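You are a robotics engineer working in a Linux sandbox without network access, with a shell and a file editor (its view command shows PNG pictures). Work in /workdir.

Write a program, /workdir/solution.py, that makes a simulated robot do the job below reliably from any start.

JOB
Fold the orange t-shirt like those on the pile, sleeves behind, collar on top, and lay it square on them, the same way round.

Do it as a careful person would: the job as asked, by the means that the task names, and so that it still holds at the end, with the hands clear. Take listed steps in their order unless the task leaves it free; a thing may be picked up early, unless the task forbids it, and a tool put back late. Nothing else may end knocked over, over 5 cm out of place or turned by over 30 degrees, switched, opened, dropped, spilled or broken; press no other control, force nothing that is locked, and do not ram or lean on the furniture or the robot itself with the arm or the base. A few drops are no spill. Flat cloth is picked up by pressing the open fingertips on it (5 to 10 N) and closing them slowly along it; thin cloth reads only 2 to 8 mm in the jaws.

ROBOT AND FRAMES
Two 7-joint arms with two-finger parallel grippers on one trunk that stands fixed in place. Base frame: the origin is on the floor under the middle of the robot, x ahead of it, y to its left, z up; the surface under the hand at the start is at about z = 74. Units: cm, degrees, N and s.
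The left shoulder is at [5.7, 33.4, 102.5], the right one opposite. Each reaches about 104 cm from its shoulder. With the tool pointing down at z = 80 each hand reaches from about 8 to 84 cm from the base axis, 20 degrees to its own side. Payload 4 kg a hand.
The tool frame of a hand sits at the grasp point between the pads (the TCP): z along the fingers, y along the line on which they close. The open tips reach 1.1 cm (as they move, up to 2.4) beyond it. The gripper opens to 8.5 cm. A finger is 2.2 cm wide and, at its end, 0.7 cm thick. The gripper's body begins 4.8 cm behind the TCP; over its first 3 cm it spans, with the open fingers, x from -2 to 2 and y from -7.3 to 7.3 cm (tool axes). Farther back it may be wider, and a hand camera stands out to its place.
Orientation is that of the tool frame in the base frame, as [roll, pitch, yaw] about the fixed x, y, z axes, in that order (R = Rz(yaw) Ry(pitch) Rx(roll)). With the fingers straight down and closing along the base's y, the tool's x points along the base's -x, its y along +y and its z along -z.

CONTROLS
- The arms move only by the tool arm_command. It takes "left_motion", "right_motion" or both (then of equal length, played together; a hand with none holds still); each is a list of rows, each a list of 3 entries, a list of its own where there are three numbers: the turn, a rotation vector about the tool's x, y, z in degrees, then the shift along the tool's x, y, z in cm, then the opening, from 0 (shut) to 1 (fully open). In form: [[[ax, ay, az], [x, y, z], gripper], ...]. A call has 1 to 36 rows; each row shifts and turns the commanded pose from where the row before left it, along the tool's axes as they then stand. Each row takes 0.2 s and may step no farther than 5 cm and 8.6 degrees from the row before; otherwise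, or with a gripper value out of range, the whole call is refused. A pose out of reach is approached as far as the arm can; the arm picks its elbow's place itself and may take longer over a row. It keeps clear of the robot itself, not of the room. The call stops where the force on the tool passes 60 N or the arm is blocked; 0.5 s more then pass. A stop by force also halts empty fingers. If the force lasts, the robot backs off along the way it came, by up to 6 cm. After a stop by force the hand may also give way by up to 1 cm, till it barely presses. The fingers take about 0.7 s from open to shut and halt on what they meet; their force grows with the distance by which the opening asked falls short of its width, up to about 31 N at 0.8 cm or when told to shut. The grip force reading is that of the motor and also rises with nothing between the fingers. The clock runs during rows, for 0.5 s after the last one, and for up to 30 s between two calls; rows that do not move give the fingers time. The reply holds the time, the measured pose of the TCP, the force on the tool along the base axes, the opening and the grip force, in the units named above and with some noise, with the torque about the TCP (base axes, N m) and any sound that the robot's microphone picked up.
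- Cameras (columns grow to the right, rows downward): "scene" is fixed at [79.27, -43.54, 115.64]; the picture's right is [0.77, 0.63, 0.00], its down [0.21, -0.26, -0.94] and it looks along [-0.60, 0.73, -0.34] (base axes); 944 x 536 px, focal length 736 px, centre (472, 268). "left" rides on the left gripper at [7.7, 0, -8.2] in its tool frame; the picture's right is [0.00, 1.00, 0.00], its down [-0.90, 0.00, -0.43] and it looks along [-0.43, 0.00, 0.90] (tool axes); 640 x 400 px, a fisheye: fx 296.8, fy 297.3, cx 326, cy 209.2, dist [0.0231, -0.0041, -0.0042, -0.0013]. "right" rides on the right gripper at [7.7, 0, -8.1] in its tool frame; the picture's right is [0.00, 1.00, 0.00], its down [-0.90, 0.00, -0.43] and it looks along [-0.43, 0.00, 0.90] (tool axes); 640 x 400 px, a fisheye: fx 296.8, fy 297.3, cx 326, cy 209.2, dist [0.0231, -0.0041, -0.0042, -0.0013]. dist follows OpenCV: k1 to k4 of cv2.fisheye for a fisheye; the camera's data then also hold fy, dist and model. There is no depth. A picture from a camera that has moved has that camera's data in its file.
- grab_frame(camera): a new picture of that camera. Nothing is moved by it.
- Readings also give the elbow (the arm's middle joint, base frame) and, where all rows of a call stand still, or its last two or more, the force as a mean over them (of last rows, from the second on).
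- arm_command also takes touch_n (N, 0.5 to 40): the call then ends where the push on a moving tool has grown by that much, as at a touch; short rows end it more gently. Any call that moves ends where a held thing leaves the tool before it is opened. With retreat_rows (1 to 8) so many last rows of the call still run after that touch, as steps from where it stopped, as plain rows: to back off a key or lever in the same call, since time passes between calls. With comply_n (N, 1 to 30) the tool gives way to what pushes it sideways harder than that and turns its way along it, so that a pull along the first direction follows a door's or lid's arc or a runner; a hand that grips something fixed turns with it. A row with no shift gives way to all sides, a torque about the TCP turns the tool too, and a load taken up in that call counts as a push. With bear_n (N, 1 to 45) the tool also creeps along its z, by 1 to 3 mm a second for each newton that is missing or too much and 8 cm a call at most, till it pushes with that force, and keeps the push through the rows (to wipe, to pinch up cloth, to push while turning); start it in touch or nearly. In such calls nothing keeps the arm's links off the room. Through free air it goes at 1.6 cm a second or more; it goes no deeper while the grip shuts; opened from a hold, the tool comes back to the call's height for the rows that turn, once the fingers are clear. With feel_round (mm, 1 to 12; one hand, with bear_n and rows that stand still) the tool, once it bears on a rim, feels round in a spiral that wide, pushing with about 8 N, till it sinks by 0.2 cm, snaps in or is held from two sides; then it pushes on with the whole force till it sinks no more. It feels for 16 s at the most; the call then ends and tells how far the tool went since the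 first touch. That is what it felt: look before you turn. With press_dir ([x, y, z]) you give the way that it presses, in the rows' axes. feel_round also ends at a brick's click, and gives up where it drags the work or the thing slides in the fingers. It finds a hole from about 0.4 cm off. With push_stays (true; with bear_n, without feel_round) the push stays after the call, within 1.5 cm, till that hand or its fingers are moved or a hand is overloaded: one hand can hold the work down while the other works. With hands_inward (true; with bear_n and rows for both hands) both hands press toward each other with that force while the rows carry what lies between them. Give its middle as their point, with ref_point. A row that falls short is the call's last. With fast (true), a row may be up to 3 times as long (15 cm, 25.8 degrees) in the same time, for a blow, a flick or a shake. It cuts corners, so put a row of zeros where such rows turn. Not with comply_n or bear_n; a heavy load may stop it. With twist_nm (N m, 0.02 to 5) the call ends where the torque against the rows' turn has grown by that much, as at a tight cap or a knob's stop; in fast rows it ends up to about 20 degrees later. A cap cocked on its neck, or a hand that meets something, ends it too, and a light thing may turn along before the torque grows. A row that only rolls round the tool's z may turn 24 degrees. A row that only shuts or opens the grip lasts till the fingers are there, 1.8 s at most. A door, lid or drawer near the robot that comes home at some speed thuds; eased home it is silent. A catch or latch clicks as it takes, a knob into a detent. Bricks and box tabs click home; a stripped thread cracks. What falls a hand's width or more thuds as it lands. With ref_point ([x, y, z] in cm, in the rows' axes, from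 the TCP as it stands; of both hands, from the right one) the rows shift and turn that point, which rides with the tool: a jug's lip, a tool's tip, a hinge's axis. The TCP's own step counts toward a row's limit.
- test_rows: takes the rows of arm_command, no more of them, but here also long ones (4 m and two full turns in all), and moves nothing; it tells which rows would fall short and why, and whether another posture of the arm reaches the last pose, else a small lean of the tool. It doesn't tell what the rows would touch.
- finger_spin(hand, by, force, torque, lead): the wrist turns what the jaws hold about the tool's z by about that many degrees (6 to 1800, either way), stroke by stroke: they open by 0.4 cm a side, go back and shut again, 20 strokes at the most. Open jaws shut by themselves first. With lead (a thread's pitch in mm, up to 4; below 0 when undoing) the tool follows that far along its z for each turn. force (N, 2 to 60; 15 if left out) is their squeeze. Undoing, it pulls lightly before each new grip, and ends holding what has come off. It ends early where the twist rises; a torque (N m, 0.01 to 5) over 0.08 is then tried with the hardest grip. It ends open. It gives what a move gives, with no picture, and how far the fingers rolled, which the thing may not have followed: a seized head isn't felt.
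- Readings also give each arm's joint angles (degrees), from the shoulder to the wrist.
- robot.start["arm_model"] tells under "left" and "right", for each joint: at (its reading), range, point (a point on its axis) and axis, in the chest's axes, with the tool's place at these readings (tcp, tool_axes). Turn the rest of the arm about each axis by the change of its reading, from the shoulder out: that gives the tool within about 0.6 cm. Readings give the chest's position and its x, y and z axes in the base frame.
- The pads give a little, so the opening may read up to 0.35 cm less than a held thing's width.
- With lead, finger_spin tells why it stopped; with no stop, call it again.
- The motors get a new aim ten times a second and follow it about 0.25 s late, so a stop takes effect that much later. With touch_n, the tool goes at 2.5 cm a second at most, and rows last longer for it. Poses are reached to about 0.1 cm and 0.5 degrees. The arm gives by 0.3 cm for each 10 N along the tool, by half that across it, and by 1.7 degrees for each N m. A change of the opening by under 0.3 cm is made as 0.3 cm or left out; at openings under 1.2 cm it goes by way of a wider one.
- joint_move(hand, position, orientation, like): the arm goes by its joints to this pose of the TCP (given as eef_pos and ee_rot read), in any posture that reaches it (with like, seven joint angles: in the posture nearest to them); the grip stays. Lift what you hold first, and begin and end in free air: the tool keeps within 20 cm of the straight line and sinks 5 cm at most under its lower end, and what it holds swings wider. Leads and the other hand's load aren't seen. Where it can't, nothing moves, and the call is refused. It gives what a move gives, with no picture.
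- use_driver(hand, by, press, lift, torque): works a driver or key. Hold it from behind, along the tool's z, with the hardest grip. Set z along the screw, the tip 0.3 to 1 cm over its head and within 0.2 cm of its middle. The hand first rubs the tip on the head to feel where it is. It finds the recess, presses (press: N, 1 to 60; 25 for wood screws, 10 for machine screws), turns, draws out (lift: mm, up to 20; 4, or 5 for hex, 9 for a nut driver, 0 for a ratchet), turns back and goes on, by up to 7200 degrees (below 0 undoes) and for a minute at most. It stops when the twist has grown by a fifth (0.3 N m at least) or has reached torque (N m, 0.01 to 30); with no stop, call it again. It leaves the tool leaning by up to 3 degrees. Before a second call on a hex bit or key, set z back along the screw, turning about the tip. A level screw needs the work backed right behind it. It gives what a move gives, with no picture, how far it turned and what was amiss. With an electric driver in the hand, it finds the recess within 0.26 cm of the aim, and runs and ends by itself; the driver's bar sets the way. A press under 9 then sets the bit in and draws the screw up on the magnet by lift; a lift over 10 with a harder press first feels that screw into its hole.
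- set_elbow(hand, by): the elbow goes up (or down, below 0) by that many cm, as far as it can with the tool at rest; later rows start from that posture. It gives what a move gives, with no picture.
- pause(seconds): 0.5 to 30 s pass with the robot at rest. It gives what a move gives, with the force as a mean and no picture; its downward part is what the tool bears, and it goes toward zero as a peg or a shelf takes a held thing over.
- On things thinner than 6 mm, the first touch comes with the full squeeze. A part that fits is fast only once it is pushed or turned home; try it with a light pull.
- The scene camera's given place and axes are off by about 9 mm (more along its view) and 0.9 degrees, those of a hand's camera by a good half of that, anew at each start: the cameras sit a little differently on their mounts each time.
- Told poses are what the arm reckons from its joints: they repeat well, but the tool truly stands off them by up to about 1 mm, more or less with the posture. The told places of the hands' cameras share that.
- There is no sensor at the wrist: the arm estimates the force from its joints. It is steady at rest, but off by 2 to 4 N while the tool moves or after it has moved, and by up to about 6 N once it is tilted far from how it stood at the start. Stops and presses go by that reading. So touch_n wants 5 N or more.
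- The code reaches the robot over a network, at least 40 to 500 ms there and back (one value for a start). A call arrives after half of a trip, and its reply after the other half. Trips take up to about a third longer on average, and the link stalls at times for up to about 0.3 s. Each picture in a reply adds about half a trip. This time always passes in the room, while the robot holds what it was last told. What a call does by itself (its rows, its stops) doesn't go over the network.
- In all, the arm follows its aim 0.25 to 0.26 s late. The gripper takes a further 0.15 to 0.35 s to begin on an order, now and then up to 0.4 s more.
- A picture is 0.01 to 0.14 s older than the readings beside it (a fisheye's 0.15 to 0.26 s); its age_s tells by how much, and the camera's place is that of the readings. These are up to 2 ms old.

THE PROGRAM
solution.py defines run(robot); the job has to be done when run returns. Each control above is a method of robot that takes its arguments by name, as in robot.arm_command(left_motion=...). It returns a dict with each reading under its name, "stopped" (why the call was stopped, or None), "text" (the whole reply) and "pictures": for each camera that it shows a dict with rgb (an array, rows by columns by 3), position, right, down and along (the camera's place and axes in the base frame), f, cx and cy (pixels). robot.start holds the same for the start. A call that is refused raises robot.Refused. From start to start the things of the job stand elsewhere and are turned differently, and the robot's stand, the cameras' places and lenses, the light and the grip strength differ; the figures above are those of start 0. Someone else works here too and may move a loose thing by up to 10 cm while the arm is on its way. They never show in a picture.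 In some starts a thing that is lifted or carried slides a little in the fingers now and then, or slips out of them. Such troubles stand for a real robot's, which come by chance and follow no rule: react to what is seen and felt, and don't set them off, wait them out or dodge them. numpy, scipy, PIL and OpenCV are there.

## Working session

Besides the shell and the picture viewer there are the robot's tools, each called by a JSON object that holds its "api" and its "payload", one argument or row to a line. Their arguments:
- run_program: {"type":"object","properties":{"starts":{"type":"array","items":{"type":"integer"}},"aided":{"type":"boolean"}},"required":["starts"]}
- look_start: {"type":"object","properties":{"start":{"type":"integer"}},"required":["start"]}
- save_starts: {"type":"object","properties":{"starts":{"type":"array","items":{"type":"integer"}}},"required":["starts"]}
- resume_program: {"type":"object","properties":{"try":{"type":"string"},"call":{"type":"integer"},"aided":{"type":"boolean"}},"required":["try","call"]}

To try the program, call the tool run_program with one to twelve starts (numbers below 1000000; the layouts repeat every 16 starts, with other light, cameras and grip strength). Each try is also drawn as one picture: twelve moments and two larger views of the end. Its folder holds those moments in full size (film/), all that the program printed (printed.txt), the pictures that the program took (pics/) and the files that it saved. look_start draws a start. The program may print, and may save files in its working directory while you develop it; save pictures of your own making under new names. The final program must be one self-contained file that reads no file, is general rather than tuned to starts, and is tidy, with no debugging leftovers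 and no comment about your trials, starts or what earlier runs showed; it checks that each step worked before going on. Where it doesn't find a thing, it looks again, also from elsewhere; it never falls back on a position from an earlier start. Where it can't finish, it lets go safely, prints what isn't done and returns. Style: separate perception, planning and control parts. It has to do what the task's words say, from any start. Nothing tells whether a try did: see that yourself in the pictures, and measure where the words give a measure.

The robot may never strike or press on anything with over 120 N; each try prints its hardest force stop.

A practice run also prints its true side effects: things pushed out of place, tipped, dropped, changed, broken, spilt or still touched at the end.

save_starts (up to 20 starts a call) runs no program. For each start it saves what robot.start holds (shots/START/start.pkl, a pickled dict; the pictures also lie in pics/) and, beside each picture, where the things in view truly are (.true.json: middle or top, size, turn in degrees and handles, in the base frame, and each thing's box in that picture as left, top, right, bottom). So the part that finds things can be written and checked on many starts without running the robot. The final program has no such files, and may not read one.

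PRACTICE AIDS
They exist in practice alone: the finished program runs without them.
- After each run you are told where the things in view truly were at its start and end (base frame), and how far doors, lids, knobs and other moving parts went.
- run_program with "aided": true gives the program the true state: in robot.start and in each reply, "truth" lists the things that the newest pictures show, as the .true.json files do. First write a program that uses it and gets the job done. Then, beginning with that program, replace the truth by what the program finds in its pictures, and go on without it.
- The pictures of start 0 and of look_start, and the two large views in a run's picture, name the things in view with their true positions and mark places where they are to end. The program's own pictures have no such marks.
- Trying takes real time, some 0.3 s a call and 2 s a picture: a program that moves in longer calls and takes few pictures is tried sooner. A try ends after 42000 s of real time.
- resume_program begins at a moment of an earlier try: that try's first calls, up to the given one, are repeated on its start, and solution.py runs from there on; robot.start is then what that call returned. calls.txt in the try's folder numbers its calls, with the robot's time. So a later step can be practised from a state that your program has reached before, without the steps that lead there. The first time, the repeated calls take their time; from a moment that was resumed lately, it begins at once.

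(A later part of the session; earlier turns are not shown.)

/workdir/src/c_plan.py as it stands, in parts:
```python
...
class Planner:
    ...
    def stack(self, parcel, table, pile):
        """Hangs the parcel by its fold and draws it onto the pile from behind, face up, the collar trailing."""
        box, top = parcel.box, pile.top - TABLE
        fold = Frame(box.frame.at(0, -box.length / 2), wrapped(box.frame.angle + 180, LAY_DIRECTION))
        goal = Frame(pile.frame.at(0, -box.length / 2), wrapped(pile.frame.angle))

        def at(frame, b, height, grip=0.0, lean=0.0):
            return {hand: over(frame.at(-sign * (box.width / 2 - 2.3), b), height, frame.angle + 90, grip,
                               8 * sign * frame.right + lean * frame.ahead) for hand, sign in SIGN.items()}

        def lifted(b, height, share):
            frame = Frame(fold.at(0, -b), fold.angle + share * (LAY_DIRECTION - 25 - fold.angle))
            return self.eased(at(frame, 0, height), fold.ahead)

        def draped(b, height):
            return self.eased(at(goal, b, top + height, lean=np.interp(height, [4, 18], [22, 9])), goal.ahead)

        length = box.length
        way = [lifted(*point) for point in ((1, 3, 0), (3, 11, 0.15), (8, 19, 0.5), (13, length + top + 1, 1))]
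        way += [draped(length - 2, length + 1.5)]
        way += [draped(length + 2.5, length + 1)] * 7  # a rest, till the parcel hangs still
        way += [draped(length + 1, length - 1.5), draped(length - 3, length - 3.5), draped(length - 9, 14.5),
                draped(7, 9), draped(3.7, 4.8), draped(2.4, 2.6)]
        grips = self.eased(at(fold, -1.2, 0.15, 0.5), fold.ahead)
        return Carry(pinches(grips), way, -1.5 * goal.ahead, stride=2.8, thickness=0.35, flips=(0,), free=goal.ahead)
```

View /tmp/a.png

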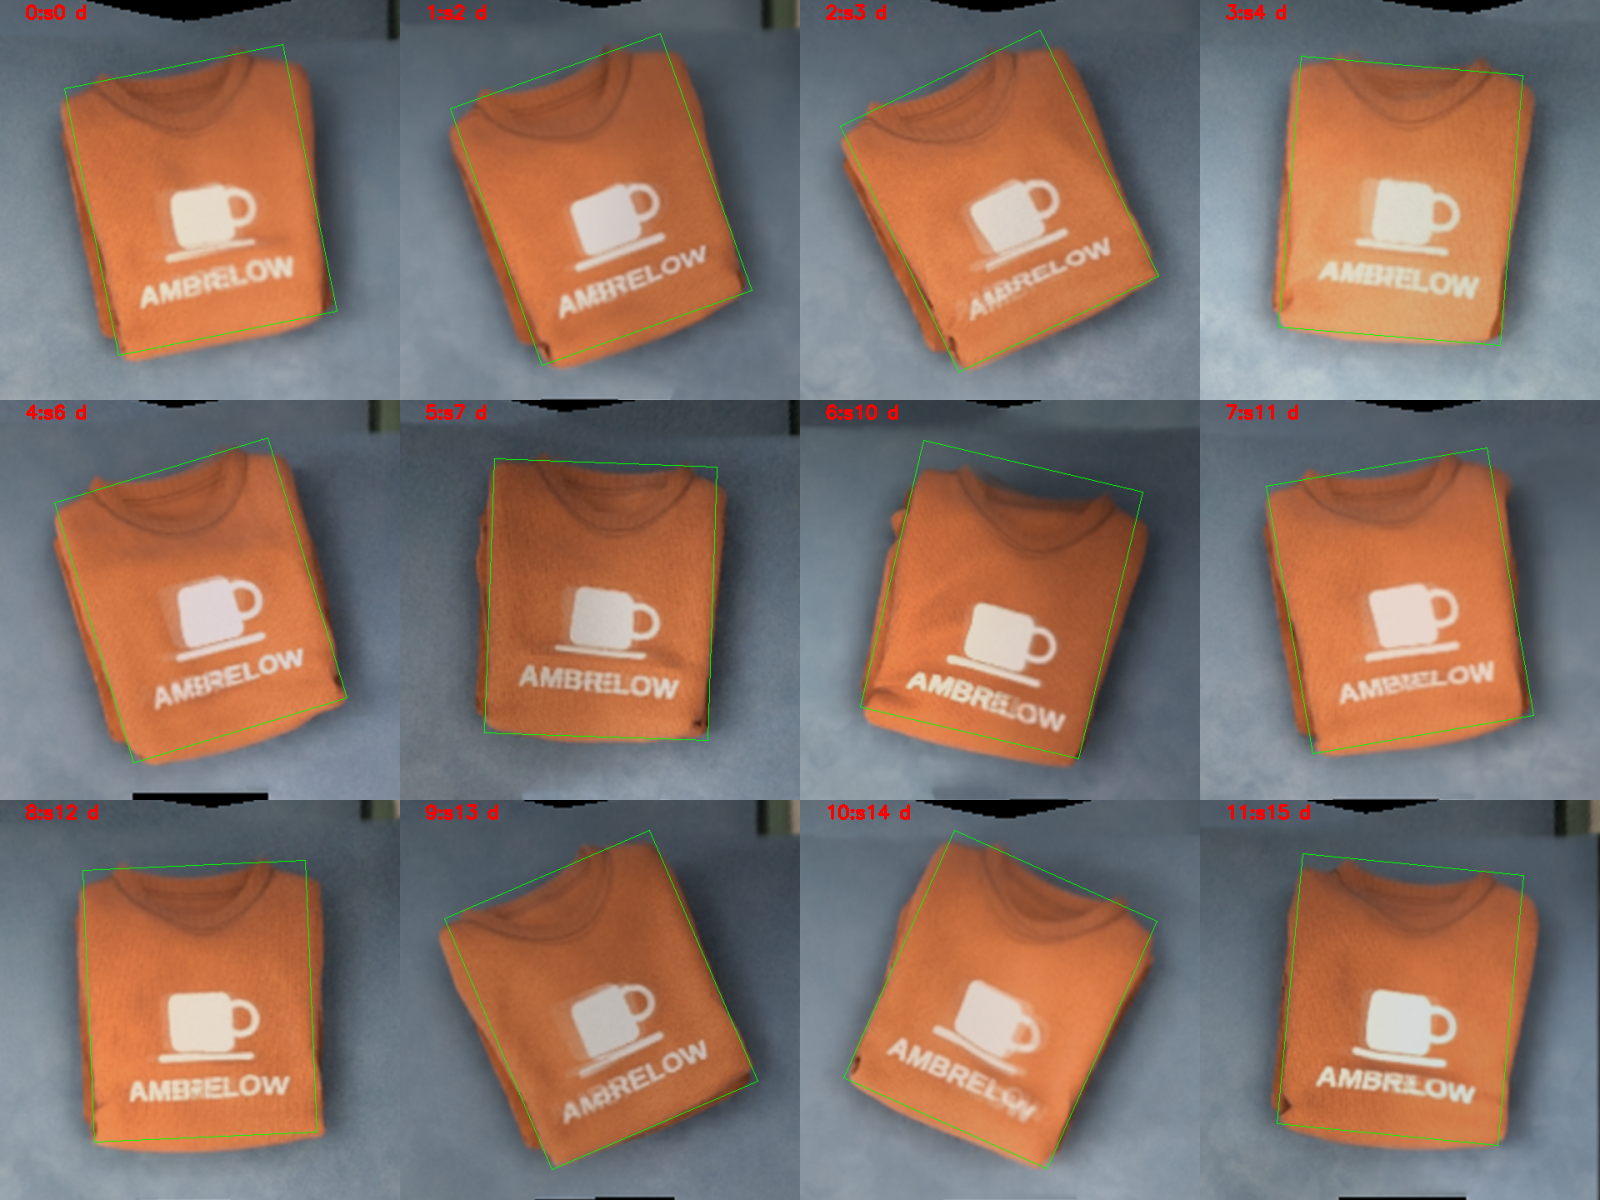

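```bash
cd /workdir && for s in 10 13 14; do grep -v RESULT runs/030_start$s/log.txt | cut -c1-200; grep -E "^(69|70|71|72) " runs/030_start$s/moves.txt; done; python3 - <<'E'
import cv2,numpy as np
ims=[np.hstack([cv2.imread(f'/workdir/runs/030_start{s}/top_{t}.png') for t in 'abc']) for s in (10,13)]
cv2.imwrite('/tmp/a.png',np.vstack(ims))
E
```

```text
pinch True [0.25, 0.2]
pinch True [0.25, 0.2]
pinch True [0.45, 0.31]
pinch True [0.76, 0.73]
69 arm_command 168.9 l:[41.16, 4.04, 77.02] F[0.8, -0.1, 7.6] w0.76 q[41, 40, -3, 111, 20, 25, -64] r:[56.05, 5.17, 77.19] F[0.6, 0.1, 7.0] w0.73 q[32, 64, -9, 51, 4, 71, -35]
70 arm_command 176.9 l:[87.31, 10.73, 101.88] F[0.5, -0.7, 0.1] w0.73 q[4, 59, -36, 33, 28, 56, 82] r:[83.87, -3.87, 101.9] F[3.2, 2.9, -1.7] w0.64 q[28, 55, 17, 34, -7, 58, -124]
71 arm_command 180.5 l:[66.84, 15.63, 82.25] F[2.2, -0.3, 1.2] w0.73 q[-6, 49, -31, 90, 33, 27, 66] r:[63.31, 1.19, 82.27] F[3.9, 1.5, -2.7] w0.64 q[47, 49, 20, 82, -6, 30, -135]
72 arm_command 183.5 l:[63.2, 16.55, 91.26] F[0.9, 0.1, -0.9] w3.84 q[-12, 38, -38, 93, 28, 35, 68] r:[59.68, 1.99, 91.26] F[2.5, 0.8, -2.5] w3.84 q[52, 39, 22, 82, -3, 40, -138]
pinch True [0.23, 0.2]
pinch True [0.23, 0.2]
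pinch True [0.4, 0.33]
pinch True [0.64, 0.68]
69 arm_command 137.2 l:[43.31, -0.12, 77.09] F[-0.6, -1.1, 11.3] w0.64 q[42, 43, -5, 102, 18, 31, -64] r:[57.91, 0.96, 77.12] F[0.4, 0.1, 6.5] w0.68 q[28, 64, -8, 53, 4, 71, -30]
70 arm_command 145.9 l:[79.25, -2.77, 97.43] F[-0.3, -1.1, 2.4] w0.64 q[27, 60, -17, 31, 31, 65, 28] r:[85.03, -16.27, 97.53] F[0.2, -0.1, -0.9] w0.64 q[7, 59, 1, 31, -17, 66, -69]
71 arm_command 149.4 l:[64.93, -9.14, 82.5] F[-0.9, -0.4, 2.4] w0.6 q[37, 58, -14, 59, 37, 52, 4] r:[70.68, -22.47, 82.48] F[1.1, 0.8, 0.1] w0.6 q[-1, 48, -6, 80, -19, 35, -54]
72 arm_command 151.8 l:[61.48, -10.69, 91.55] F[-1.3, -0.3, 1.7] w3.83 q[39, 51, -15, 58, 34, 61, 5] r:[67.27, -23.99, 91.47] F[0.0, 0.4, 0.6] w3.8 q[-3, 37, -5, 84, -18, 43, -56]
pinch True [0.2, 0.2]
pinch True [0.2, 0.39]
pinch True [0.43, 0.35]
pinch True [0.62, 0.66]
69 arm_command 159.2 l:[39.48, -0.04, 77.18] F[-1.0, -1.2, 9.7] w0.62 q[46, 41, -4, 107, 20, 28, -70] r:[53.51, 1.33, 77.21] F[-0.2, -2.6, 10.4] w0.66 q[30, 59, -9, 64, 4, 64, -32]
70 arm_command 167.4 l:[84.43, -5.03, 100.04] F[1.3, -1.1, 1.4] w0.55 q[15, 62, -37, 32, 30, 50, 82] r:[79.52, -18.19, 100.52] F[0.9, -1.3, 0.0] w0.59 q[17, 54, 18, 33, -14, 76, -121]
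71 arm_command 170.7 l:[66.66, 3.0, 83.01] F[1.0, -0.9, 0.0] w0.55 q[4, 53, -34, 79, 34, 34, 68] r:[60.89, -9.76, 82.98] F[0.7, -1.5, 0.4] w0.59 q[44, 42, 23, 97, -8, 24, -136]
72 arm_command 173.3 l:[63.21, 4.54, 92.01] F[-0.4, 1.0, 1.9] w3.86 q[0, 43, -40, 82, 29, 41, 69] r:[57.49, -8.29, 91.99] F[0.7, -1.5, 0.8] w3.78 q[52, 32, 29, 96, -3, 35, -141]
```

View /tmp/a.png

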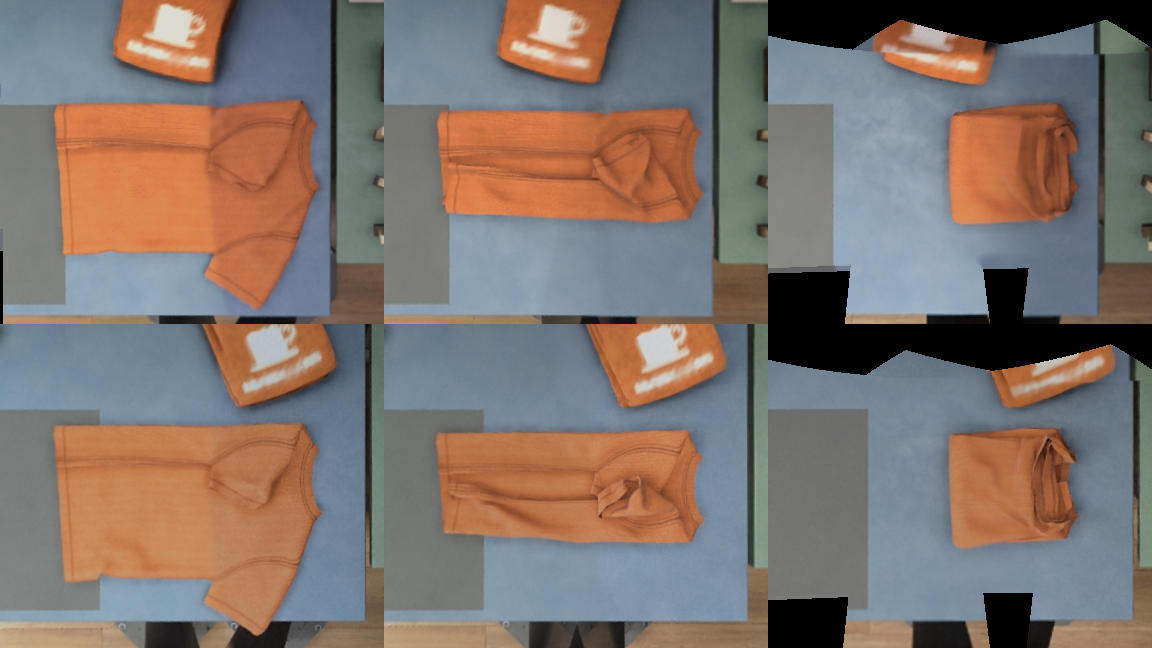

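```bash
cd /workdir && sed -i 's|goal = Frame(pile.frame.at(0, -box.length / 2)|goal = Frame(pile.frame.at(0, 0.25 - box.length / 2)|' src/c_plan.py && cat src/[a-d]_*.py > solution.py && cp solution.py dev/final_031.py && diff solution.py dev/final_before_028.py; awk 'length>120' solution.py; grep -nE "FAULT|VARIANTS|Spy|truth|open\(|imwrite" solution.py; python3 -m pyflakes solution.py 2>&1 | head; TURN=6 python3 dev/fake2.py 4 13 | grep -v q6 | cut -c1-200
```

```text
795c795
<         start = {}
---
>         start, goal = {}, {}
800c800,801
<         goal = {hand: np.array([start[hand][0], end - 0.15 * sign * slant]) for hand, sign in SIGN.items()}
---
>         for hand, sign in SIGN.items():
>             goal[hand] = np.array([np.mean(strip.sides(4)) - sign * apart, end - 0.4 * sign * slant])
819c820
<         goal = Frame(pile.frame.at(0, 0.25 - box.length / 2), wrapped(pile.frame.angle))
---
>         goal = Frame(pile.frame.at(0, 0.6 - box.length / 2), wrapped(pile.frame.angle))
996,1000c997,1000
<         """Opens the fingers a little where they are, then draws them off the cloth and lifts them."""
<         loose = {hand: pose.shifted(grip=max(pose.grip, 0.15)) for hand, pose in self.pose.items()}
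<         steps = ((0.75, 0, 0.3), (1.5, 0, 0.45), (1.9, 0.5, 0.45), (2.2, 1, 0.45), (2.5, 9, 0.45))
<         self.move([loose] + [{hand: self.arms[hand].eased(loose[hand].shifted(out * away, up, grip=grip), free)
<                               for hand in HANDS} for out, up, grip in steps])
---
>         """Opens the fingers a little, draws them off the cloth and lifts them."""
>         steps = ((0.75, 0, 0.22), (1.5, 0, 0.45), (1.9, 0.5, 0.45), (2.2, 1, 0.45), (2.5, 9, 0.45))
>         self.move([{hand: self.arms[hand].eased(self.pose[hand].shifted(out * away, up, grip=grip), free)
>                     for hand in HANDS} for out, up, grip in steps])
python3.13: No module named pyflakes
The shirt lies folded on the pile.
4 [ 49. -20.] 23 [0,0]t0 [0,0]t0 | 33 [17,-1]t3 [7,4]t-5 | 45 [8,1]t-0 [-8,-1]t0
The shirt lies folded on the pile.
13 [ 51. -20.] 23 [0,0]t0 [0,0]t0 | 33 [19,-1]t3 [9,4]t-6 | 45 [8,1]t-0 [-8,-1]t0
```

{"api": "run_program", "payload": {
  "starts": [20012,21005,22014,23007,24006,25008,26001,27010,28003,29012,30005,31015],
  "aided": false
}}

```text
start 20012: the program ran to its end; ended at 167 s after 76 calls; force stops 0; side effects: none; picture: runs/031_start20012/film.png
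truly, at the start (base frame, cm): orange t-shirt middle [33.4, 13.5, 74.9], its own corners (two of the hem, then the upper outer ends) [[36.2, 15.1, 74.8], [43.8, 23.0, 75.5], [41.8, -8.9, 74.1], [43.4, 20.3, 74.8]], the middle of its top edge [45.7, 16.7, 74.2], 46% lying open; folded orange t-shirt middle [68.6, -2.1, 77.1], turned -88.0 degrees; yellow bar towel middle [65.6, 60.0, 74.4], its own corners [[60.9, 78.7, 74.1], [68.0, 65.0, 74.3], [67.6, 51.9, 74.3], [60.7, 72.0, 74.2]], 44% lying open; folded orange t-shirt middle [69.6, -1.6, 75.0], turned -90.0 degrees; h letter block middle [48.6, -28.0, 77.1], turned -99.0 degrees; o letter block middle [40.8, -28.0, 77.1], turned -109.0 degrees; w letter block middle [33.0, -28.0, 77.1], turned -88.0 degrees; e letter block middle [48.6, -35.5, 77.1], turned -95.0 degrees; r letter block middle [40.8, -35.5, 77.1], turned 83.0 degrees; p letter block middle [33.0, -35.5, 77.1], turned -75.0 degrees
truly, at the end (base frame, cm): orange t-shirt middle [67.2, -2.3, 79.4], its own corners (two of the hem, then the upper outer ends) [[76.3, 4.0, 80.0], [77.3, -6.1, 78.8], [71.4, 2.2, 80.2], [70.6, -6.8, 79.2]], the middle of its top edge [78.4, -1.8, 78.3], 28% lying open; h letter block middle [48.6, -28.0, 77.1], turned -99.0 degrees; o letter block middle [40.8, -28.0, 77.1], turned -109.0 degrees; folded orange t-shirt middle [68.6, -2.1, 77.1], turned -88.0 degrees; e letter block middle [48.6, -35.5, 77.1], turned -95.0 degrees; folded orange t-shirt middle [69.6, -1.6, 75.0], turned -90.0 degrees; r letter block middle [40.8, -35.5, 77.1], turned 83.0 degrees; w letter block middle [33.0, -28.0, 77.1], turned -88.0 degrees; stepped sign base middle [59.0, -43.0, 78.1], turned -90.0 degrees; e letter block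 middle [48.6, -43.0, 77.1], turned -83.0 degrees; p letter block middle [33.0, -35.5, 77.1], turned -75.0 degrees; r letter block middle [40.8, -43.0, 77.1], turned -82.0 degrees; leaflet middle [80.9, -43.0, 87.3], turned -90.0 degrees; e letter block middle [33.0, -43.0, 77.1], turned 95.0 degrees; t letter block middle [48.6, -50.5, 77.1], turned -92.0 degrees
The shirt lies folded on the pile.

start 21005: the program ran to its end; ended at 160 s after 76 calls; force stops 0; side effects: none; picture: runs/031_start21005/film.png
truly, at the start (base frame, cm): orange t-shirt middle [45.3, -2.8, 74.9], its own corners (two of the hem, then the upper outer ends) [[48.2, -1.4, 74.8], [56.3, 5.9, 75.6], [52.0, -25.7, 74.1], [55.7, 3.3, 74.8]], the middle of its top edge [57.8, -0.5, 74.2], 46% lying open; o letter block middle [50.8, -38.0, 77.1], turned -109.0 degrees; h letter block middle [58.6, -38.0, 77.1], turned -99.0 degrees; w letter block middle [43.0, -38.0, 77.1], turned -88.0 degrees; folded orange t-shirt middle [76.4, -12.3, 77.1], turned -67.0 degrees; r letter block middle [50.8, -45.5, 77.1], turned 83.0 degrees; p letter block middle [43.0, -45.5, 77.1], turned -75.0 degrees; e letter block middle [58.6, -45.5, 77.1], turned -95.0 degrees; folded orange t-shirt middle [77.2, -11.5, 75.0], turned -70.0 degrees; r letter block middle [50.8, -53.0, 77.1], turned -82.0 degrees; e letter block middle [58.6, -53.0, 77.1], turned -83.0 degrees; e letter block middle [43.0, -53.0, 77.1], turned 96.0 degrees; stepped sign base middle [69.0, -53.0, 78.1], turned -90.0 degrees
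truly, at the end (base frame, cm): orange t-shirt middle [74.7, -12.8, 79.6], its own corners (two of the hem, then the upper outer ends) [[80.5, -5.9, 78.4], [84.1, -14.9, 78.9], [78.5, -7.2, 80.6], [77.4, -11.0, 78.7]], the middle of its top edge [85.4, -7.2, 78.3], 30% lying open; h letter block middle [58.6, -38.0, 77.1], turned -99.0 degrees; o letter block middle [50.8, -38.0, 77.1], turned -109.0 degrees; folded orange t-shirt middle [76.4, -12.3, 77.1], turned -67.0 degrees; e letter block middle [58.6, -45.5, 77.1], turned -95.0 degrees; folded orange t-shirt middle [77.2, -11.5, 75.0], turned -70.0 degrees; w letter block middle [43.0, -38.0, 77.1], turned -88.0 degrees; r letter block middle [50.8, -45.5, 77.1], turned 83.0 degrees; p letter block middle [43.0, -45.5, 77.1], turned -75.0 degrees; e letter block middle [58.6, -53.0, 77.1], turned -83.0 degrees; stepped sign base middle [69.0, -53.0, 78.1], turned -90.0 degrees; r letter block middle [50.8, -53.0, 77.1], turned -82.0 degrees; e letter block middle [43.0, -53.0, 77.1], turned 96.0 degrees; t letter block middle [58.6, -60.5, 77.1], turned -92.0 degrees
The shirt lies folded on the pile.

start 22014: the program ran to its end; ended at 184 s after 76 calls; force stops 0; side effects: none; picture: runs/031_start22014/film.png
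truly, at the start (base frame, cm): orange t-shirt middle [39.2, 2.9, 74.9], its own corners (two of the hem, then the upper outer ends) [[42.0, 4.6, 74.8], [49.2, 12.9, 75.6], [48.5, -19.1, 74.1], [48.9, 10.2, 74.8]], the middle of its top edge [51.4, 6.6, 74.2], 46% lying open; h letter block middle [53.6, -38.0, 77.1], turned -99.0 degrees; o letter block middle [45.8, -38.0, 77.1], turned -109.0 degrees; w letter block middle [38.0, -38.0, 77.1], turned -88.0 degrees; e letter block middle [53.6, -45.5, 77.1], turned -95.0 degrees; folded orange t-shirt middle [72.4, -7.5, 77.1], turned -114.0 degrees; r letter block middle [45.8, -45.5, 77.1], turned 83.0 degrees; p letter block middle [38.0, -45.5, 77.1], turned -75.0 degrees; folded orange t-shirt middle [73.3, -7.0, 75.0], turned -117.0 degrees; e letter block middle [53.6, -53.0, 77.1], turned -83.0 degrees; r letter block middle [45.8, -53.0, 77.1], turned -82.0 degrees; e letter block middle [38.0, -53.0, 77.1], turned 95.0 degrees; stepped sign base middle [64.0, -53.0, 78.1], turned -90.0 degrees
truly, at the end (base frame, cm): orange t-shirt middle [71.7, -7.0, 79.4], its own corners (two of the hem, then the upper outer ends) [[80.8, -7.1, 79.9], [76.3, -17.2, 78.8], [77.6, -4.9, 80.3], [74.9, -11.8, 79.1]], the middle of its top edge [82.7, -10.9, 78.3], 30% lying open; h letter block middle [53.6, -38.0, 77.1], turned -99.0 degrees; folded orange t-shirt middle [72.4, -7.5, 77.1], turned -114.0 degrees; o letter block middle [45.8, -38.0, 77.1], turned -109.0 degrees; e letter block middle [53.6, -45.5, 77.1], turned -95.0 degrees; w letter block middle [38.0, -38.0, 77.1], turned -88.0 degrees; r letter block middle [45.8, -45.5, 77.1], turned 83.0 degrees; p letter block middle [38.0, -45.5, 77.1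], turned -75.0 degrees; e letter block middle [53.6, -53.0, 77.1], turned -83.0 degrees; stepped sign base middle [64.0, -53.0, 78.1], turned -90.0 degrees; r letter block middle [45.8, -53.0, 77.1], turned -82.0 degrees
The shirt lies folded on the pile.

start 23007: the program ran to its end; ended at 189 s after 76 calls; force stops 0; side effects: none; picture: runs/031_start23007/film.png
truly, at the start (base frame, cm): orange t-shirt middle [39.9, 5.6, 74.9], its own corners (two of the hem, then the upper outer ends) [[42.8, 7.1, 74.8], [50.6, 14.7, 75.5], [47.5, -17.1, 74.1], [50.1, 12.0, 74.8]], the middle of its top edge [52.3, 8.3, 74.2], 46% lying open; h letter block middle [53.6, -33.0, 77.1], turned -99.0 degrees; o letter block middle [45.8, -33.0, 77.1], turned -109.0 degrees; folded orange t-shirt middle [74.6, -7.6, 77.1], turned -96.0 degrees; w letter block middle [38.0, -33.0, 77.1], turned -88.0 degrees; folded orange t-shirt middle [75.6, -7.9, 75.0], turned -99.0 degrees; e letter block middle [53.6, -40.5, 77.1], turned -95.0 degrees; r letter block middle [45.8, -40.5, 77.1], turned 83.0 degrees; p letter block middle [38.0, -40.5, 77.1], turned -75.0 degrees; e letter block middle [53.6, -48.0, 77.1], turned -83.0 degrees; r letter block middle [45.8, -48.0, 77.1], turned -82.0 degrees; stepped sign base middle [64.0, -48.0, 78.1], turned -90.0 degrees; e letter block middle [38.0, -48.0, 77.1], turned 96.0 degrees
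truly, at the end (base frame, cm): orange t-shirt middle [73.3, -7.5, 79.5], its own corners (two of the hem, then the upper outer ends) [[81.3, -5.5, 80.0], [81.8, -14.4, 78.8], [78.1, -3.3, 80.7], [78.3, -11.0, 79.4]], the middle of its top edge [84.3, -8.0, 78.3], 28% lying open; h letter block middle [53.6, -33.0, 77.1], turned -99.0 degrees; o letter block middle [45.8, -33.0, 77.1], turned -109.0 degrees; folded orange t-shirt middle [74.6, -7.6, 77.1], turned -96.0 degrees; e letter block middle [53.6, -40.5, 77.1], turned -95.0 degrees; folded orange t-shirt middle [75.6, -7.9, 75.0], turned -99.0 degrees; r letter block middle [45.8, -40.5, 77.1], turned 83.0 degrees; w letter block middle [38.0, -33.0, 77.1], turned -88.0 degrees; stepped sign base middle [64.0, -48.0, 78.1], turned -90.0 degrees; e letter block middle [53.6, -48.0, 77.1], turned -83.0 degrees; p letter block middle [38.0, -40.5, 77.1], turned -75.0 degrees; r letter block middle [45.8, -48.0, 77.1], turned -82.0 degrees; leaflet middle [85.9, -48.0, 87.3], turned -90.0 degrees; e letter block middle [38.0, -48.0, 77.1], turned 96.0 degrees; t letter block middle [53.6, -55.5, 77.1], turned -92.0 degrees
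The shirt lies folded on the pile.

start 24006: the program ran to its end; ended at 173 s after 76 calls; force stops 0; side effects: none; picture: runs/031_start24006/film.png
truly, at the start (base frame, cm): orange t-shirt middle [35.7, -12.6, 74.9], its own corners (two of the hem, then the upper outer ends) [[38.5, -10.8, 74.8], [45.6, -2.5, 75.5], [45.4, -34.4, 74.1], [45.3, -5.2, 74.8]], the middle of its top edge [47.8, -8.7, 74.2], 46% lying open; h letter block middle [48.6, -48.0, 77.1], turned -99.0 degrees; e letter block middle [48.6, -55.5, 77.1], turned -95.0 degrees; o letter block middle [40.8, -48.0, 77.1], turned -109.0 degrees; r letter block middle [40.8, -55.5, 77.1], turned 83.0 degrees; stepped sign base middle [59.0, -63.0, 78.1], turned -90.0 degrees; folded orange t-shirt middle [68.3, -21.0, 77.1], turned -74.0 degrees; e letter block middle [48.6, -63.0, 77.1], turned -83.0 degrees; w letter block middle [33.0, -48.0, 77.1], turned -88.0 degrees; folded orange t-shirt middle [69.2, -19.8, 75.0], turned -76.0 degrees; r letter block middle [40.8, -63.0, 77.1], turned -82.0 degrees; p letter block middle [33.0, -55.5, 77.1], turned -75.0 degrees; leaflet middle [80.9, -63.0, 87.3], turned -90.0 degrees; t letter block middle [48.6, -70.5, 77.1], turned -92.0 degrees; e letter block middle [33.0, -63.0, 77.1], turned 96.0 degrees
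truly, at the end (base frame, cm): orange t-shirt middle [67.3, -21.4, 79.4], its own corners (two of the hem, then the upper outer ends) [[75.2, -15.5, 79.6], [76.1, -24.4, 79.9], [68.7, -15.7, 80.2], [71.8, -23.2, 79.3]], the middle of its top edge [78.0, -18.2, 78.4], 28% lying open; h letter block middle [48.6, -48.0, 77.1], turned -99.0 degrees; o letter block middle [40.8, -48.0, 77.1], turned -109.0 degrees; folded orange t-shirt middle [68.3, -21.0, 77.1], turned -74.0 degrees; e letter block middle [48.6, -55.5, 77.1], turned -95.0 degrees; folded orange t-shirt middle [69.2, -19.8, 75.0], turned -76.0 degrees; w letter block middle [33.0, -48.0, 77.1], turned -88.0 degrees; r letter block middle [40.8, -55.5, 77.1], turned 83.0 degrees; e letter block middle [48.6, -63.0, 77.1], turned -83.0 degrees; p letter block middle [33.0, -55.5, 77.1], turned -75.0 degrees; stepped sign base middle [59.0, -63.0, 78.1], turned -90.0 degrees; r letter block middle [40.8, -63.0, 77.1], turned -82.0 degrees; e letter block middle [33.0, -63.0, 77.1], turned 96.0 degrees; leaflet middle [80.9, -63.0, 87.3], turned -90.0 degrees
The shirt lies folded on the pile.

start 25008: the program ran to its end; ended at 155 s after 76 calls; force stops 0; side effects: none; picture: runs/031_start25008/film.png
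truly, at the start (base frame, cm): orange t-shirt middle [39.6, 1.7, 74.9], its own corners (two of the hem, then the upper outer ends) [[42.4, 3.5, 74.8], [49.3, 11.9, 75.5], [49.6, -20.0, 74.1], [49.1, 9.2, 74.8]], the middle of its top edge [51.7, 5.8, 74.2], 46% lying open; folded orange t-shirt middle [70.8, -4.6, 77.1], turned -79.0 degrees; h letter block middle [53.6, -33.0, 77.1], turned -99.0 degrees; folded orange t-shirt middle [71.8, -3.4, 75.0], turned -81.0 degrees; o letter block middle [45.8, -33.0, 77.1], turned -109.0 degrees; w letter block middle [38.0, -33.0, 77.1], turned -88.0 degrees; e letter block middle [53.6, -40.5, 77.1], turned -95.0 degrees; r letter block middle [45.8, -40.5, 77.1], turned 83.0 degrees; p letter block middle [38.0, -40.5, 77.1], turned -75.0 degrees; e letter block middle [53.6, -48.0, 77.1], turned -83.0 degrees; r letter block middle [45.8, -48.0, 77.1], turned -82.0 degrees; stepped sign base middle [64.0, -48.0, 78.1], turned -90.0 degrees; e letter block middle [38.0, -48.0, 77.1], turned 96.0 degrees
truly, at the end (base frame, cm): orange t-shirt middle [69.3, -4.8, 79.5], its own corners (two of the hem, then the upper outer ends) [[76.3, 0.5, 78.8], [78.0, -10.0, 79.5], [73.5, 0.7, 80.4], [74.4, -7.0, 79.0]], the middle of its top edge [80.9, -1.4, 78.3], 29% lying open; h letter block middle [53.6, -33.0, 77.1], turned -99.0 degrees; o letter block middle [45.8, -33.0, 77.1], turned -109.0 degrees; folded orange t-shirt middle [70.8, -4.6, 77.1], turned -79.0 degrees; folded orange t-shirt middle [71.8, -3.4, 75.0], turned -81.0 degrees; e letter block middle [53.6, -40.5, 77.1], turned -95.0 degrees; w letter block middle [38.0, -33.0, 77.1], turned -88.0 degrees; r letter block middle [45.8, -40.5, 77.1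], turned 83.0 degrees; p letter block middle [38.0, -40.5, 77.1], turned -75.0 degrees; e letter block middle [53.6, -48.0, 77.1], turned -83.0 degrees; stepped sign base middle [64.0, -48.0, 78.1], turned -90.0 degrees; r letter block middle [45.8, -48.0, 77.1], turned -82.0 degrees; e letter block middle [38.0, -48.0, 77.1], turned 96.0 degrees
The shirt lies folded on the pile.

start 26001: the program ran to its end; ended at 162 s after 76 calls; force stops 0; side effects: none; picture: runs/031_start26001/film.png
truly, at the start (base frame, cm): orange t-shirt middle [39.8, -3.8, 74.9], its own corners (two of the hem, then the upper outer ends) [[42.8, -2.6, 74.8], [51.2, 4.5, 75.5], [45.8, -27.0, 74.1], [50.5, 1.9, 74.8]], the middle of its top edge [52.5, -2.0, 74.2], 46% lying open; h letter block middle [53.6, -38.0, 77.1], turned -99.0 degrees; o letter block middle [45.8, -38.0, 77.1], turned -109.0 degrees; w letter block middle [38.0, -38.0, 77.1], turned -88.0 degrees; folded orange t-shirt middle [72.0, -5.2, 77.1], turned -106.0 degrees; e letter block middle [53.6, -45.5, 77.1], turned -95.0 degrees; folded orange t-shirt middle [73.0, -5.1, 75.0], turned -108.0 degrees; r letter block middle [45.8, -45.5, 77.1], turned 83.0 degrees; p letter block middle [38.0, -45.5, 77.1], turned -75.0 degrees; yellow bar towel middle [70.6, 50.1, 74.4], its own corners [[65.9, 68.7, 74.1], [73.0, 55.1, 74.3], [72.6, 42.0, 74.3], [65.7, 62.0, 74.2]], 44% lying open; e letter block middle [53.6, -53.0, 77.1], turned -83.0 degrees; r letter block middle [45.8, -53.0, 77.1], turned -82.0 degrees
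truly, at the end (base frame, cm): orange t-shirt middle [70.0, -4.5, 79.5], its own corners (two of the hem, then the upper outer ends) [[80.4, -2.0, 78.5], [76.4, -12.3, 78.9], [76.2, -3.0, 80.2], [72.6, -8.1, 78.6]], the middle of its top edge [81.4, -7.9, 78.3], 29% lying open; folded orange t-shirt middle [72.0, -5.2, 77.1], turned -106.0 degrees; h letter block middle [53.6, -38.0, 77.1], turned -99.0 degrees; folded orange t-shirt middle [73.0, -5.1, 75.0], turned -108.0 degrees; o letter block middle [45.8, -38.0, 77.1], turned -109.0 degrees; e letter block middle [53.6, -45.5, 77.1], turned -95.0 degrees; w letter block middle [38.0, -38.0, 77.1], turned -88.0 degrees; r letter block middle [45.8, -45.5, 77.1], turned 83.0 degrees; p letter block middle [38.0, -45.5, 77.1], turned -75.0 degrees; e letter block middle [53.6, -53.0, 77.1], turned -83.0 degrees; stepped sign base middle [64.0, -53.0, 78.1], turned -90.0 degrees
The shirt lies folded on the pile.

start 27010: the program ran to its end; ended at 198 s after 76 calls; force stops 0; side effects: none; picture: runs/031_start27010/film.png
truly, at the start (base frame, cm): orange t-shirt middle [38.0, -4.5, 74.9], its own corners (two of the hem, then the upper outer ends) [[40.8, -2.9, 74.8], [48.5, 4.9, 75.6], [46.0, -27.0, 74.1], [48.1, 2.2, 74.8]], the middle of its top edge [50.4, -1.4, 74.2], 46% lying open; folded orange t-shirt middle [71.8, -11.9, 77.1], turned -71.0 degrees; h letter block middle [53.6, -38.0, 77.1], turned -99.0 degrees; o letter block middle [45.8, -38.0, 77.1], turned -109.0 degrees; folded orange t-shirt middle [72.6, -11.0, 75.0], turned -73.0 degrees; w letter block middle [38.0, -38.0, 77.1], turned -88.0 degrees; e letter block middle [53.6, -45.5, 77.1], turned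 -95.0 degrees; r letter block middle [45.8, -45.5, 77.1], turned 83.0 degrees; p letter block middle [38.0, -45.5, 77.1], turned -75.0 degrees; e letter block middle [53.6, -53.0, 77.1], turned -83.0 degrees; r letter block middle [45.8, -53.0, 77.1], turned -82.0 degrees; stepped sign base middle [64.0, -53.0, 78.1], turned -90.0 degrees
truly, at the end (base frame, cm): orange t-shirt middle [70.7, -12.1, 79.5], its own corners (two of the hem, then the upper outer ends) [[77.1, -5.8, 78.8], [81.5, -17.3, 78.7], [75.7, -7.2, 80.0], [75.1, -14.2, 79.5]], the middle of its top edge [80.9, -6.5, 78.3], 30% lying open; h letter block middle [53.6, -38.0, 77.1], turned -99.0 degrees; o letter block middle [45.8, -38.0, 77.1], turned -109.0 degrees; folded orange t-shirt middle [71.8, -11.9, 77.1], turned -71.0 degrees; e letter block middle [53.6, -45.5, 77.1], turned -95.0 degrees; folded orange t-shirt middle [72.6, -11.0, 75.0], turned -73.0 degrees; w letter block middle [38.0, -38.0, 77.1], turned -88.0 degrees; r letter block middle [45.8, -45.5, 77.1], turned 83.0 degrees; p letter block middle [38.0, -45.5, 77.1], turned -75.0 degrees; e letter block middle [53.6, -53.0, 77.1], turned -83.0 degrees; stepped sign base middle [64.0, -53.0, 78.1], turned -90.0 degrees; r letter block middle [45.8, -53.0, 77.1], turned -82.0 degrees; e letter block middle [38.0, -53.0, 77.1], turned 96.0 degrees; t letter block middle [53.6, -60.5, 77.1], turned -92.0 degrees
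The shirt lies folded on the pile.

start 28003: the program ran to its end; ended at 162 s after 76 calls; force stops 0; side effects: none; picture: runs/031_start28003/film.png
truly, at the start (base frame, cm): orange t-shirt middle [42.1, 5.6, 74.9], its own corners (two of the hem, then the upper outer ends) [[44.9, 7.2, 74.8], [52.6, 15.0, 75.6], [50.1, -16.9, 74.1], [52.2, 12.3, 74.8]], the middle of its top edge [54.5, 8.6, 74.2], 46% lying open; o letter block middle [45.8, -38.0, 77.1], turned -109.0 degrees; h letter block middle [53.6, -38.0, 77.1], turned -99.0 degrees; w letter block middle [38.0, -38.0, 77.1], turned -88.0 degrees; r letter block middle [45.8, -45.5, 77.1], turned 83.0 degrees; e letter block middle [53.6, -45.5, 77.1], turned -95.0 degrees; p letter block middle [38.0, -45.5, 77.1], turned -75.0 degrees; r letter block middle [45.8, -53.0, 77.1], turned -82.0 degrees; e letter block middle [53.6, -53.0, 77.1], turned -83.0 degrees; folded orange t-shirt middle [71.8, -7.1, 77.1], turned -65.0 degrees; e letter block middle [38.0, -53.0, 77.1], turned 96.0 degrees; folded orange t-shirt middle [72.5, -6.5, 75.0], turned -67.0 degrees; stepped sign base middle [64.0, -53.0, 78.1], turned -90.0 degrees; yellow bar towel middle [70.6, 50.1, 74.4], its own corners [[65.9, 68.7, 74.1], [73.0, 55.1, 74.3], [72.6, 42.0, 74.3], [65.7, 62.0, 74.2]], 44% lying open; t letter block middle [53.6, -60.5, 77.1], turned -92.0 degrees
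truly, at the end (base frame, cm): orange t-shirt middle [71.0, -7.4, 79.6], its own corners (two of the hem, then the upper outer ends) [[78.6, -1.1, 79.1], [80.1, -7.9, 78.7], [73.2, -1.2, 81.1], [75.0, -7.4, 79.0]], the middle of its top edge [81.3, -2.6, 78.3], 27% lying open; h letter block middle [53.6, -38.0, 77.1], turned -99.0 degrees; folded orange t-shirt middle [71.8, -7.1, 77.1], turned -65.0 degrees; o letter block middle [45.8, -38.0, 77.1], turned -109.0 degrees; folded orange t-shirt middle [72.5, -6.5, 75.0], turned -67.0 degrees; e letter block middle [53.6, -45.5, 77.1], turned -95.0 degrees; w letter block middle [38.0, -38.0, 77.1], turned -88.0 degrees; r letter block middle [45.8, -45.5, 77.1], turned 83.0 degrees; p letter block middle [38.0, -45.5, 77.1], turned -75.0 degrees; e letter block middle [53.6, -53.0, 77.1], turned -83.0 degrees; stepped sign base middle [64.0, -53.0, 78.1], turned -90.0 degrees; r letter block middle [45.8, -53.0, 77.1], turned -82.0 degrees
The shirt lies folded on the pile.

start 29012: the program ran to its end; ended at 189 s after 76 calls; force stops 0; side effects: none; picture: runs/031_start29012/film.png
truly, at the start (base frame, cm): orange t-shirt middle [39.0, -11.9, 74.9], its own corners (two of the hem, then the upper outer ends) [[41.7, -10.1, 74.8], [48.9, -1.9, 75.5], [48.4, -33.8, 74.1], [48.6, -4.6, 74.8]], the middle of its top edge [51.1, -8.1, 74.2], 46% lying open; o letter block middle [45.8, -48.0, 77.1], turned -109.0 degrees; h letter block middle [53.6, -48.0, 77.1], turned -99.0 degrees; w letter block middle [38.0, -48.0, 77.1], turned -88.0 degrees; folded orange t-shirt middle [74.1, -11.5, 77.1], turned -95.0 degrees; r letter block middle [45.8, -55.5, 77.1], turned 83.0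 degrees; e letter block middle [53.6, -55.5, 77.1], turned -95.0 degrees; p letter block middle [38.0, -55.5, 77.1], turned -75.0 degrees; folded orange t-shirt middle [75.1, -11.6, 75.0], turned -98.0 degrees
truly, at the end (base frame, cm): orange t-shirt middle [72.8, -11.4, 79.4], its own corners (two of the hem, then the upper outer ends) [[82.6, -8.3, 78.8], [81.8, -16.9, 79.0], [77.4, -8.2, 80.4], [75.6, -16.0, 79.1]], the middle of its top edge [84.5, -12.5, 78.3], 29% lying open; folded orange t-shirt middle [75.1, -11.6, 75.0], turned -98.0 degrees; h letter block middle [53.6, -48.0, 77.1], turned -99.0 degrees; o letter block middle [45.8, -48.0, 77.1], turned -109.0 degrees; e letter block middle [53.6, -55.5, 77.1], turned -95.0 degrees; w letter block middle [38.0, -48.0, 77.1], turned -88.0 degrees; r letter block middle [45.8, -55.5, 77.1], turned 83.0 degrees
The shirt lies folded on the pile.

start 30005: the program ran to its end; ended at 174 s after 76 calls; force stops 0; side effects: none; picture: runs/031_start30005/film.png
truly, at the start (base frame, cm): orange t-shirt middle [33.8, 8.5, 74.9], its own corners (two of the hem, then the upper outer ends) [[36.5, 10.2, 74.9], [43.7, 18.5, 75.5], [43.2, -13.4, 74.1], [43.4, 15.8, 74.8]], the middle of its top edge [46.0, 12.3, 74.2], 46% lying open; o letter block middle [40.8, -28.0, 77.1], turned -109.0 degrees; w letter block middle [33.0, -28.0, 77.1], turned -88.0 degrees; h letter block middle [48.6, -28.0, 77.1], turned -99.0 degrees; yellow bar towel middle [65.6, 60.0, 74.4], its own corners [[60.9, 78.7, 74.1], [68.0, 65.0, 74.3], [67.6, 51.9, 74.3], [60.7, 72.0, 74.2]], 44% lying open; p letter block middle [33.0, -35.5, 77.1], turned -75.0 degrees; r letter block middle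 [40.8, -35.5, 77.1], turned 83.0 degrees; folded orange t-shirt middle [71.0, -0.3, 77.1], turned -68.0 degrees; e letter block middle [48.6, -35.5, 77.1], turned -95.0 degrees; folded orange t-shirt middle [71.8, 0.5, 75.0], turned -71.0 degrees
truly, at the end (base frame, cm): orange t-shirt middle [70.2, -0.7, 79.4], its own corners (two of the hem, then the upper outer ends) [[77.4, 7.0, 78.8], [80.6, -1.2, 79.4], [73.2, 3.6, 81.0], [74.7, -3.4, 79.3]], the middle of its top edge [81.0, 2.9, 78.3], 29% lying open; h letter block middle [48.6, -28.0, 77.1], turned -99.0 degrees; folded orange t-shirt middle [71.0, -0.3, 77.1], turned -68.0 degrees; o letter block middle [40.8, -28.0, 77.1], turned -109.0 degrees; folded orange t-shirt middle [71.8, 0.5, 75.0], turned -71.0 degrees; e letter block middle [48.6, -35.5, 77.1], turned -95.0 degrees; r letter block middle [40.8, -35.5, 77.1], turned 83.0 degrees; w letter block middle [33.0, -28.0, 77.1], turned -88.0 degrees; stepped sign base middle [59.0, -43.0, 78.1], turned -90.0 degrees; e letter block middle [48.6, -43.0, 77.1], turned -83.0 degrees; p letter block middle [33.0, -35.5, 77.1], turned -75.0 degrees; r letter block middle [40.8, -43.0, 77.1], turned -82.0 degrees; leaflet middle [80.9, -43.0, 87.3], turned -90.0 degrees
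The shirt lies folded on the pile.

start 31015: the program ran to its end; ended at 189 s after 76 calls; force stops 0; side effects: none; picture: runs/031_start31015/film.png
truly, at the start (base frame, cm): orange t-shirt middle [36.0, -6.8, 74.9], its own corners (two of the hem, then the upper outer ends) [[39.0, -5.4, 74.8], [47.0, 2.0, 75.5], [43.0, -29.7, 74.1], [46.4, -0.6, 74.8]], the middle of its top edge [48.5, -4.4, 74.2], 46% lying open; h letter block middle [48.6, -43.0, 77.1], turned -99.0 degrees; o letter block middle [40.8, -43.0, 77.1], turned -109.0 degrees; e letter block middle [48.6, -50.5, 77.1], turned -95.0 degrees; folded orange t-shirt middle [68.6, -14.3, 77.1], turned -93.0 degrees; r letter block middle [40.8, -50.5, 77.1], turned 83.0 degrees; w letter block middle [33.0, -43.0, 77.1], turned -88.0 degrees; folded orange t-shirt middle [69.6, -14.3, 75.0], turned -96.0 degrees; stepped sign base middle [59.0, -58.0, 78.1], turned -90.0 degrees; e letter block middle [48.6, -58.0, 77.1], turned -83.0 degrees; p letter block middle [33.0, -50.5, 77.1], turned -75.0 degrees; r letter block middle [40.8, -58.0, 77.1], turned -82.0 degrees; leaflet middle [80.9, -58.0, 87.3], turned -90.0 degrees; yellow bar towel middle [65.6, 45.1, 74.4], its own corners [[60.9, 63.7, 74.1], [68.0, 50.1, 74.3], [67.6, 37.0, 74.3], [60.7, 57.0, 74.2]], 44% lying open; e letter block middle [33.0, -58.0, 77.1], turned 96.0 degrees; t letter block middle [48.6, -65.5, 77.1], turned -92.0 degrees
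truly, at the end (base frame, cm): orange t-shirt middle [67.3, -14.3, 79.7], its own corners (two of the hem, then the upper outer ends) [[74.5, -11.2, 78.6], [74.2, -20.9, 78.7], [72.0, -10.6, 81.3], [71.1, -19.1, 80.2]], the middle of its top edge [79.2, -15.7, 78.3], 29% lying open; h letter block middle [48.6, -43.0, 77.1], turned -99.0 degrees; folded orange t-shirt middle [68.6, -14.3, 77.1], turned -93.0 degrees; o letter block middle [40.8, -43.0, 77.1], turned -109.0 degrees; folded orange t-shirt middle [69.6, -14.3, 75.0], turned -96.0 degrees; e letter block middle [48.6, -50.5, 77.1], turned -95.0 degrees; w letter block middle [33.0, -43.0, 77.1], turned -88.0 degrees; r letter block middle [40.8, -50.5, 77.1], turned 83.0 degrees; p letter block middle [33.0, -50.5, 77.1], turned -75.0 degrees; stepped sign base middle [59.0, -58.0, 78.1], turned -90.0 degrees; e letter block middle [48.6, -58.0, 77.1], turned -83.0 degrees; r letter block middle [40.8, -58.0, 77.1], turned -82.0 degrees
The shirt lies folded on the pile.
```

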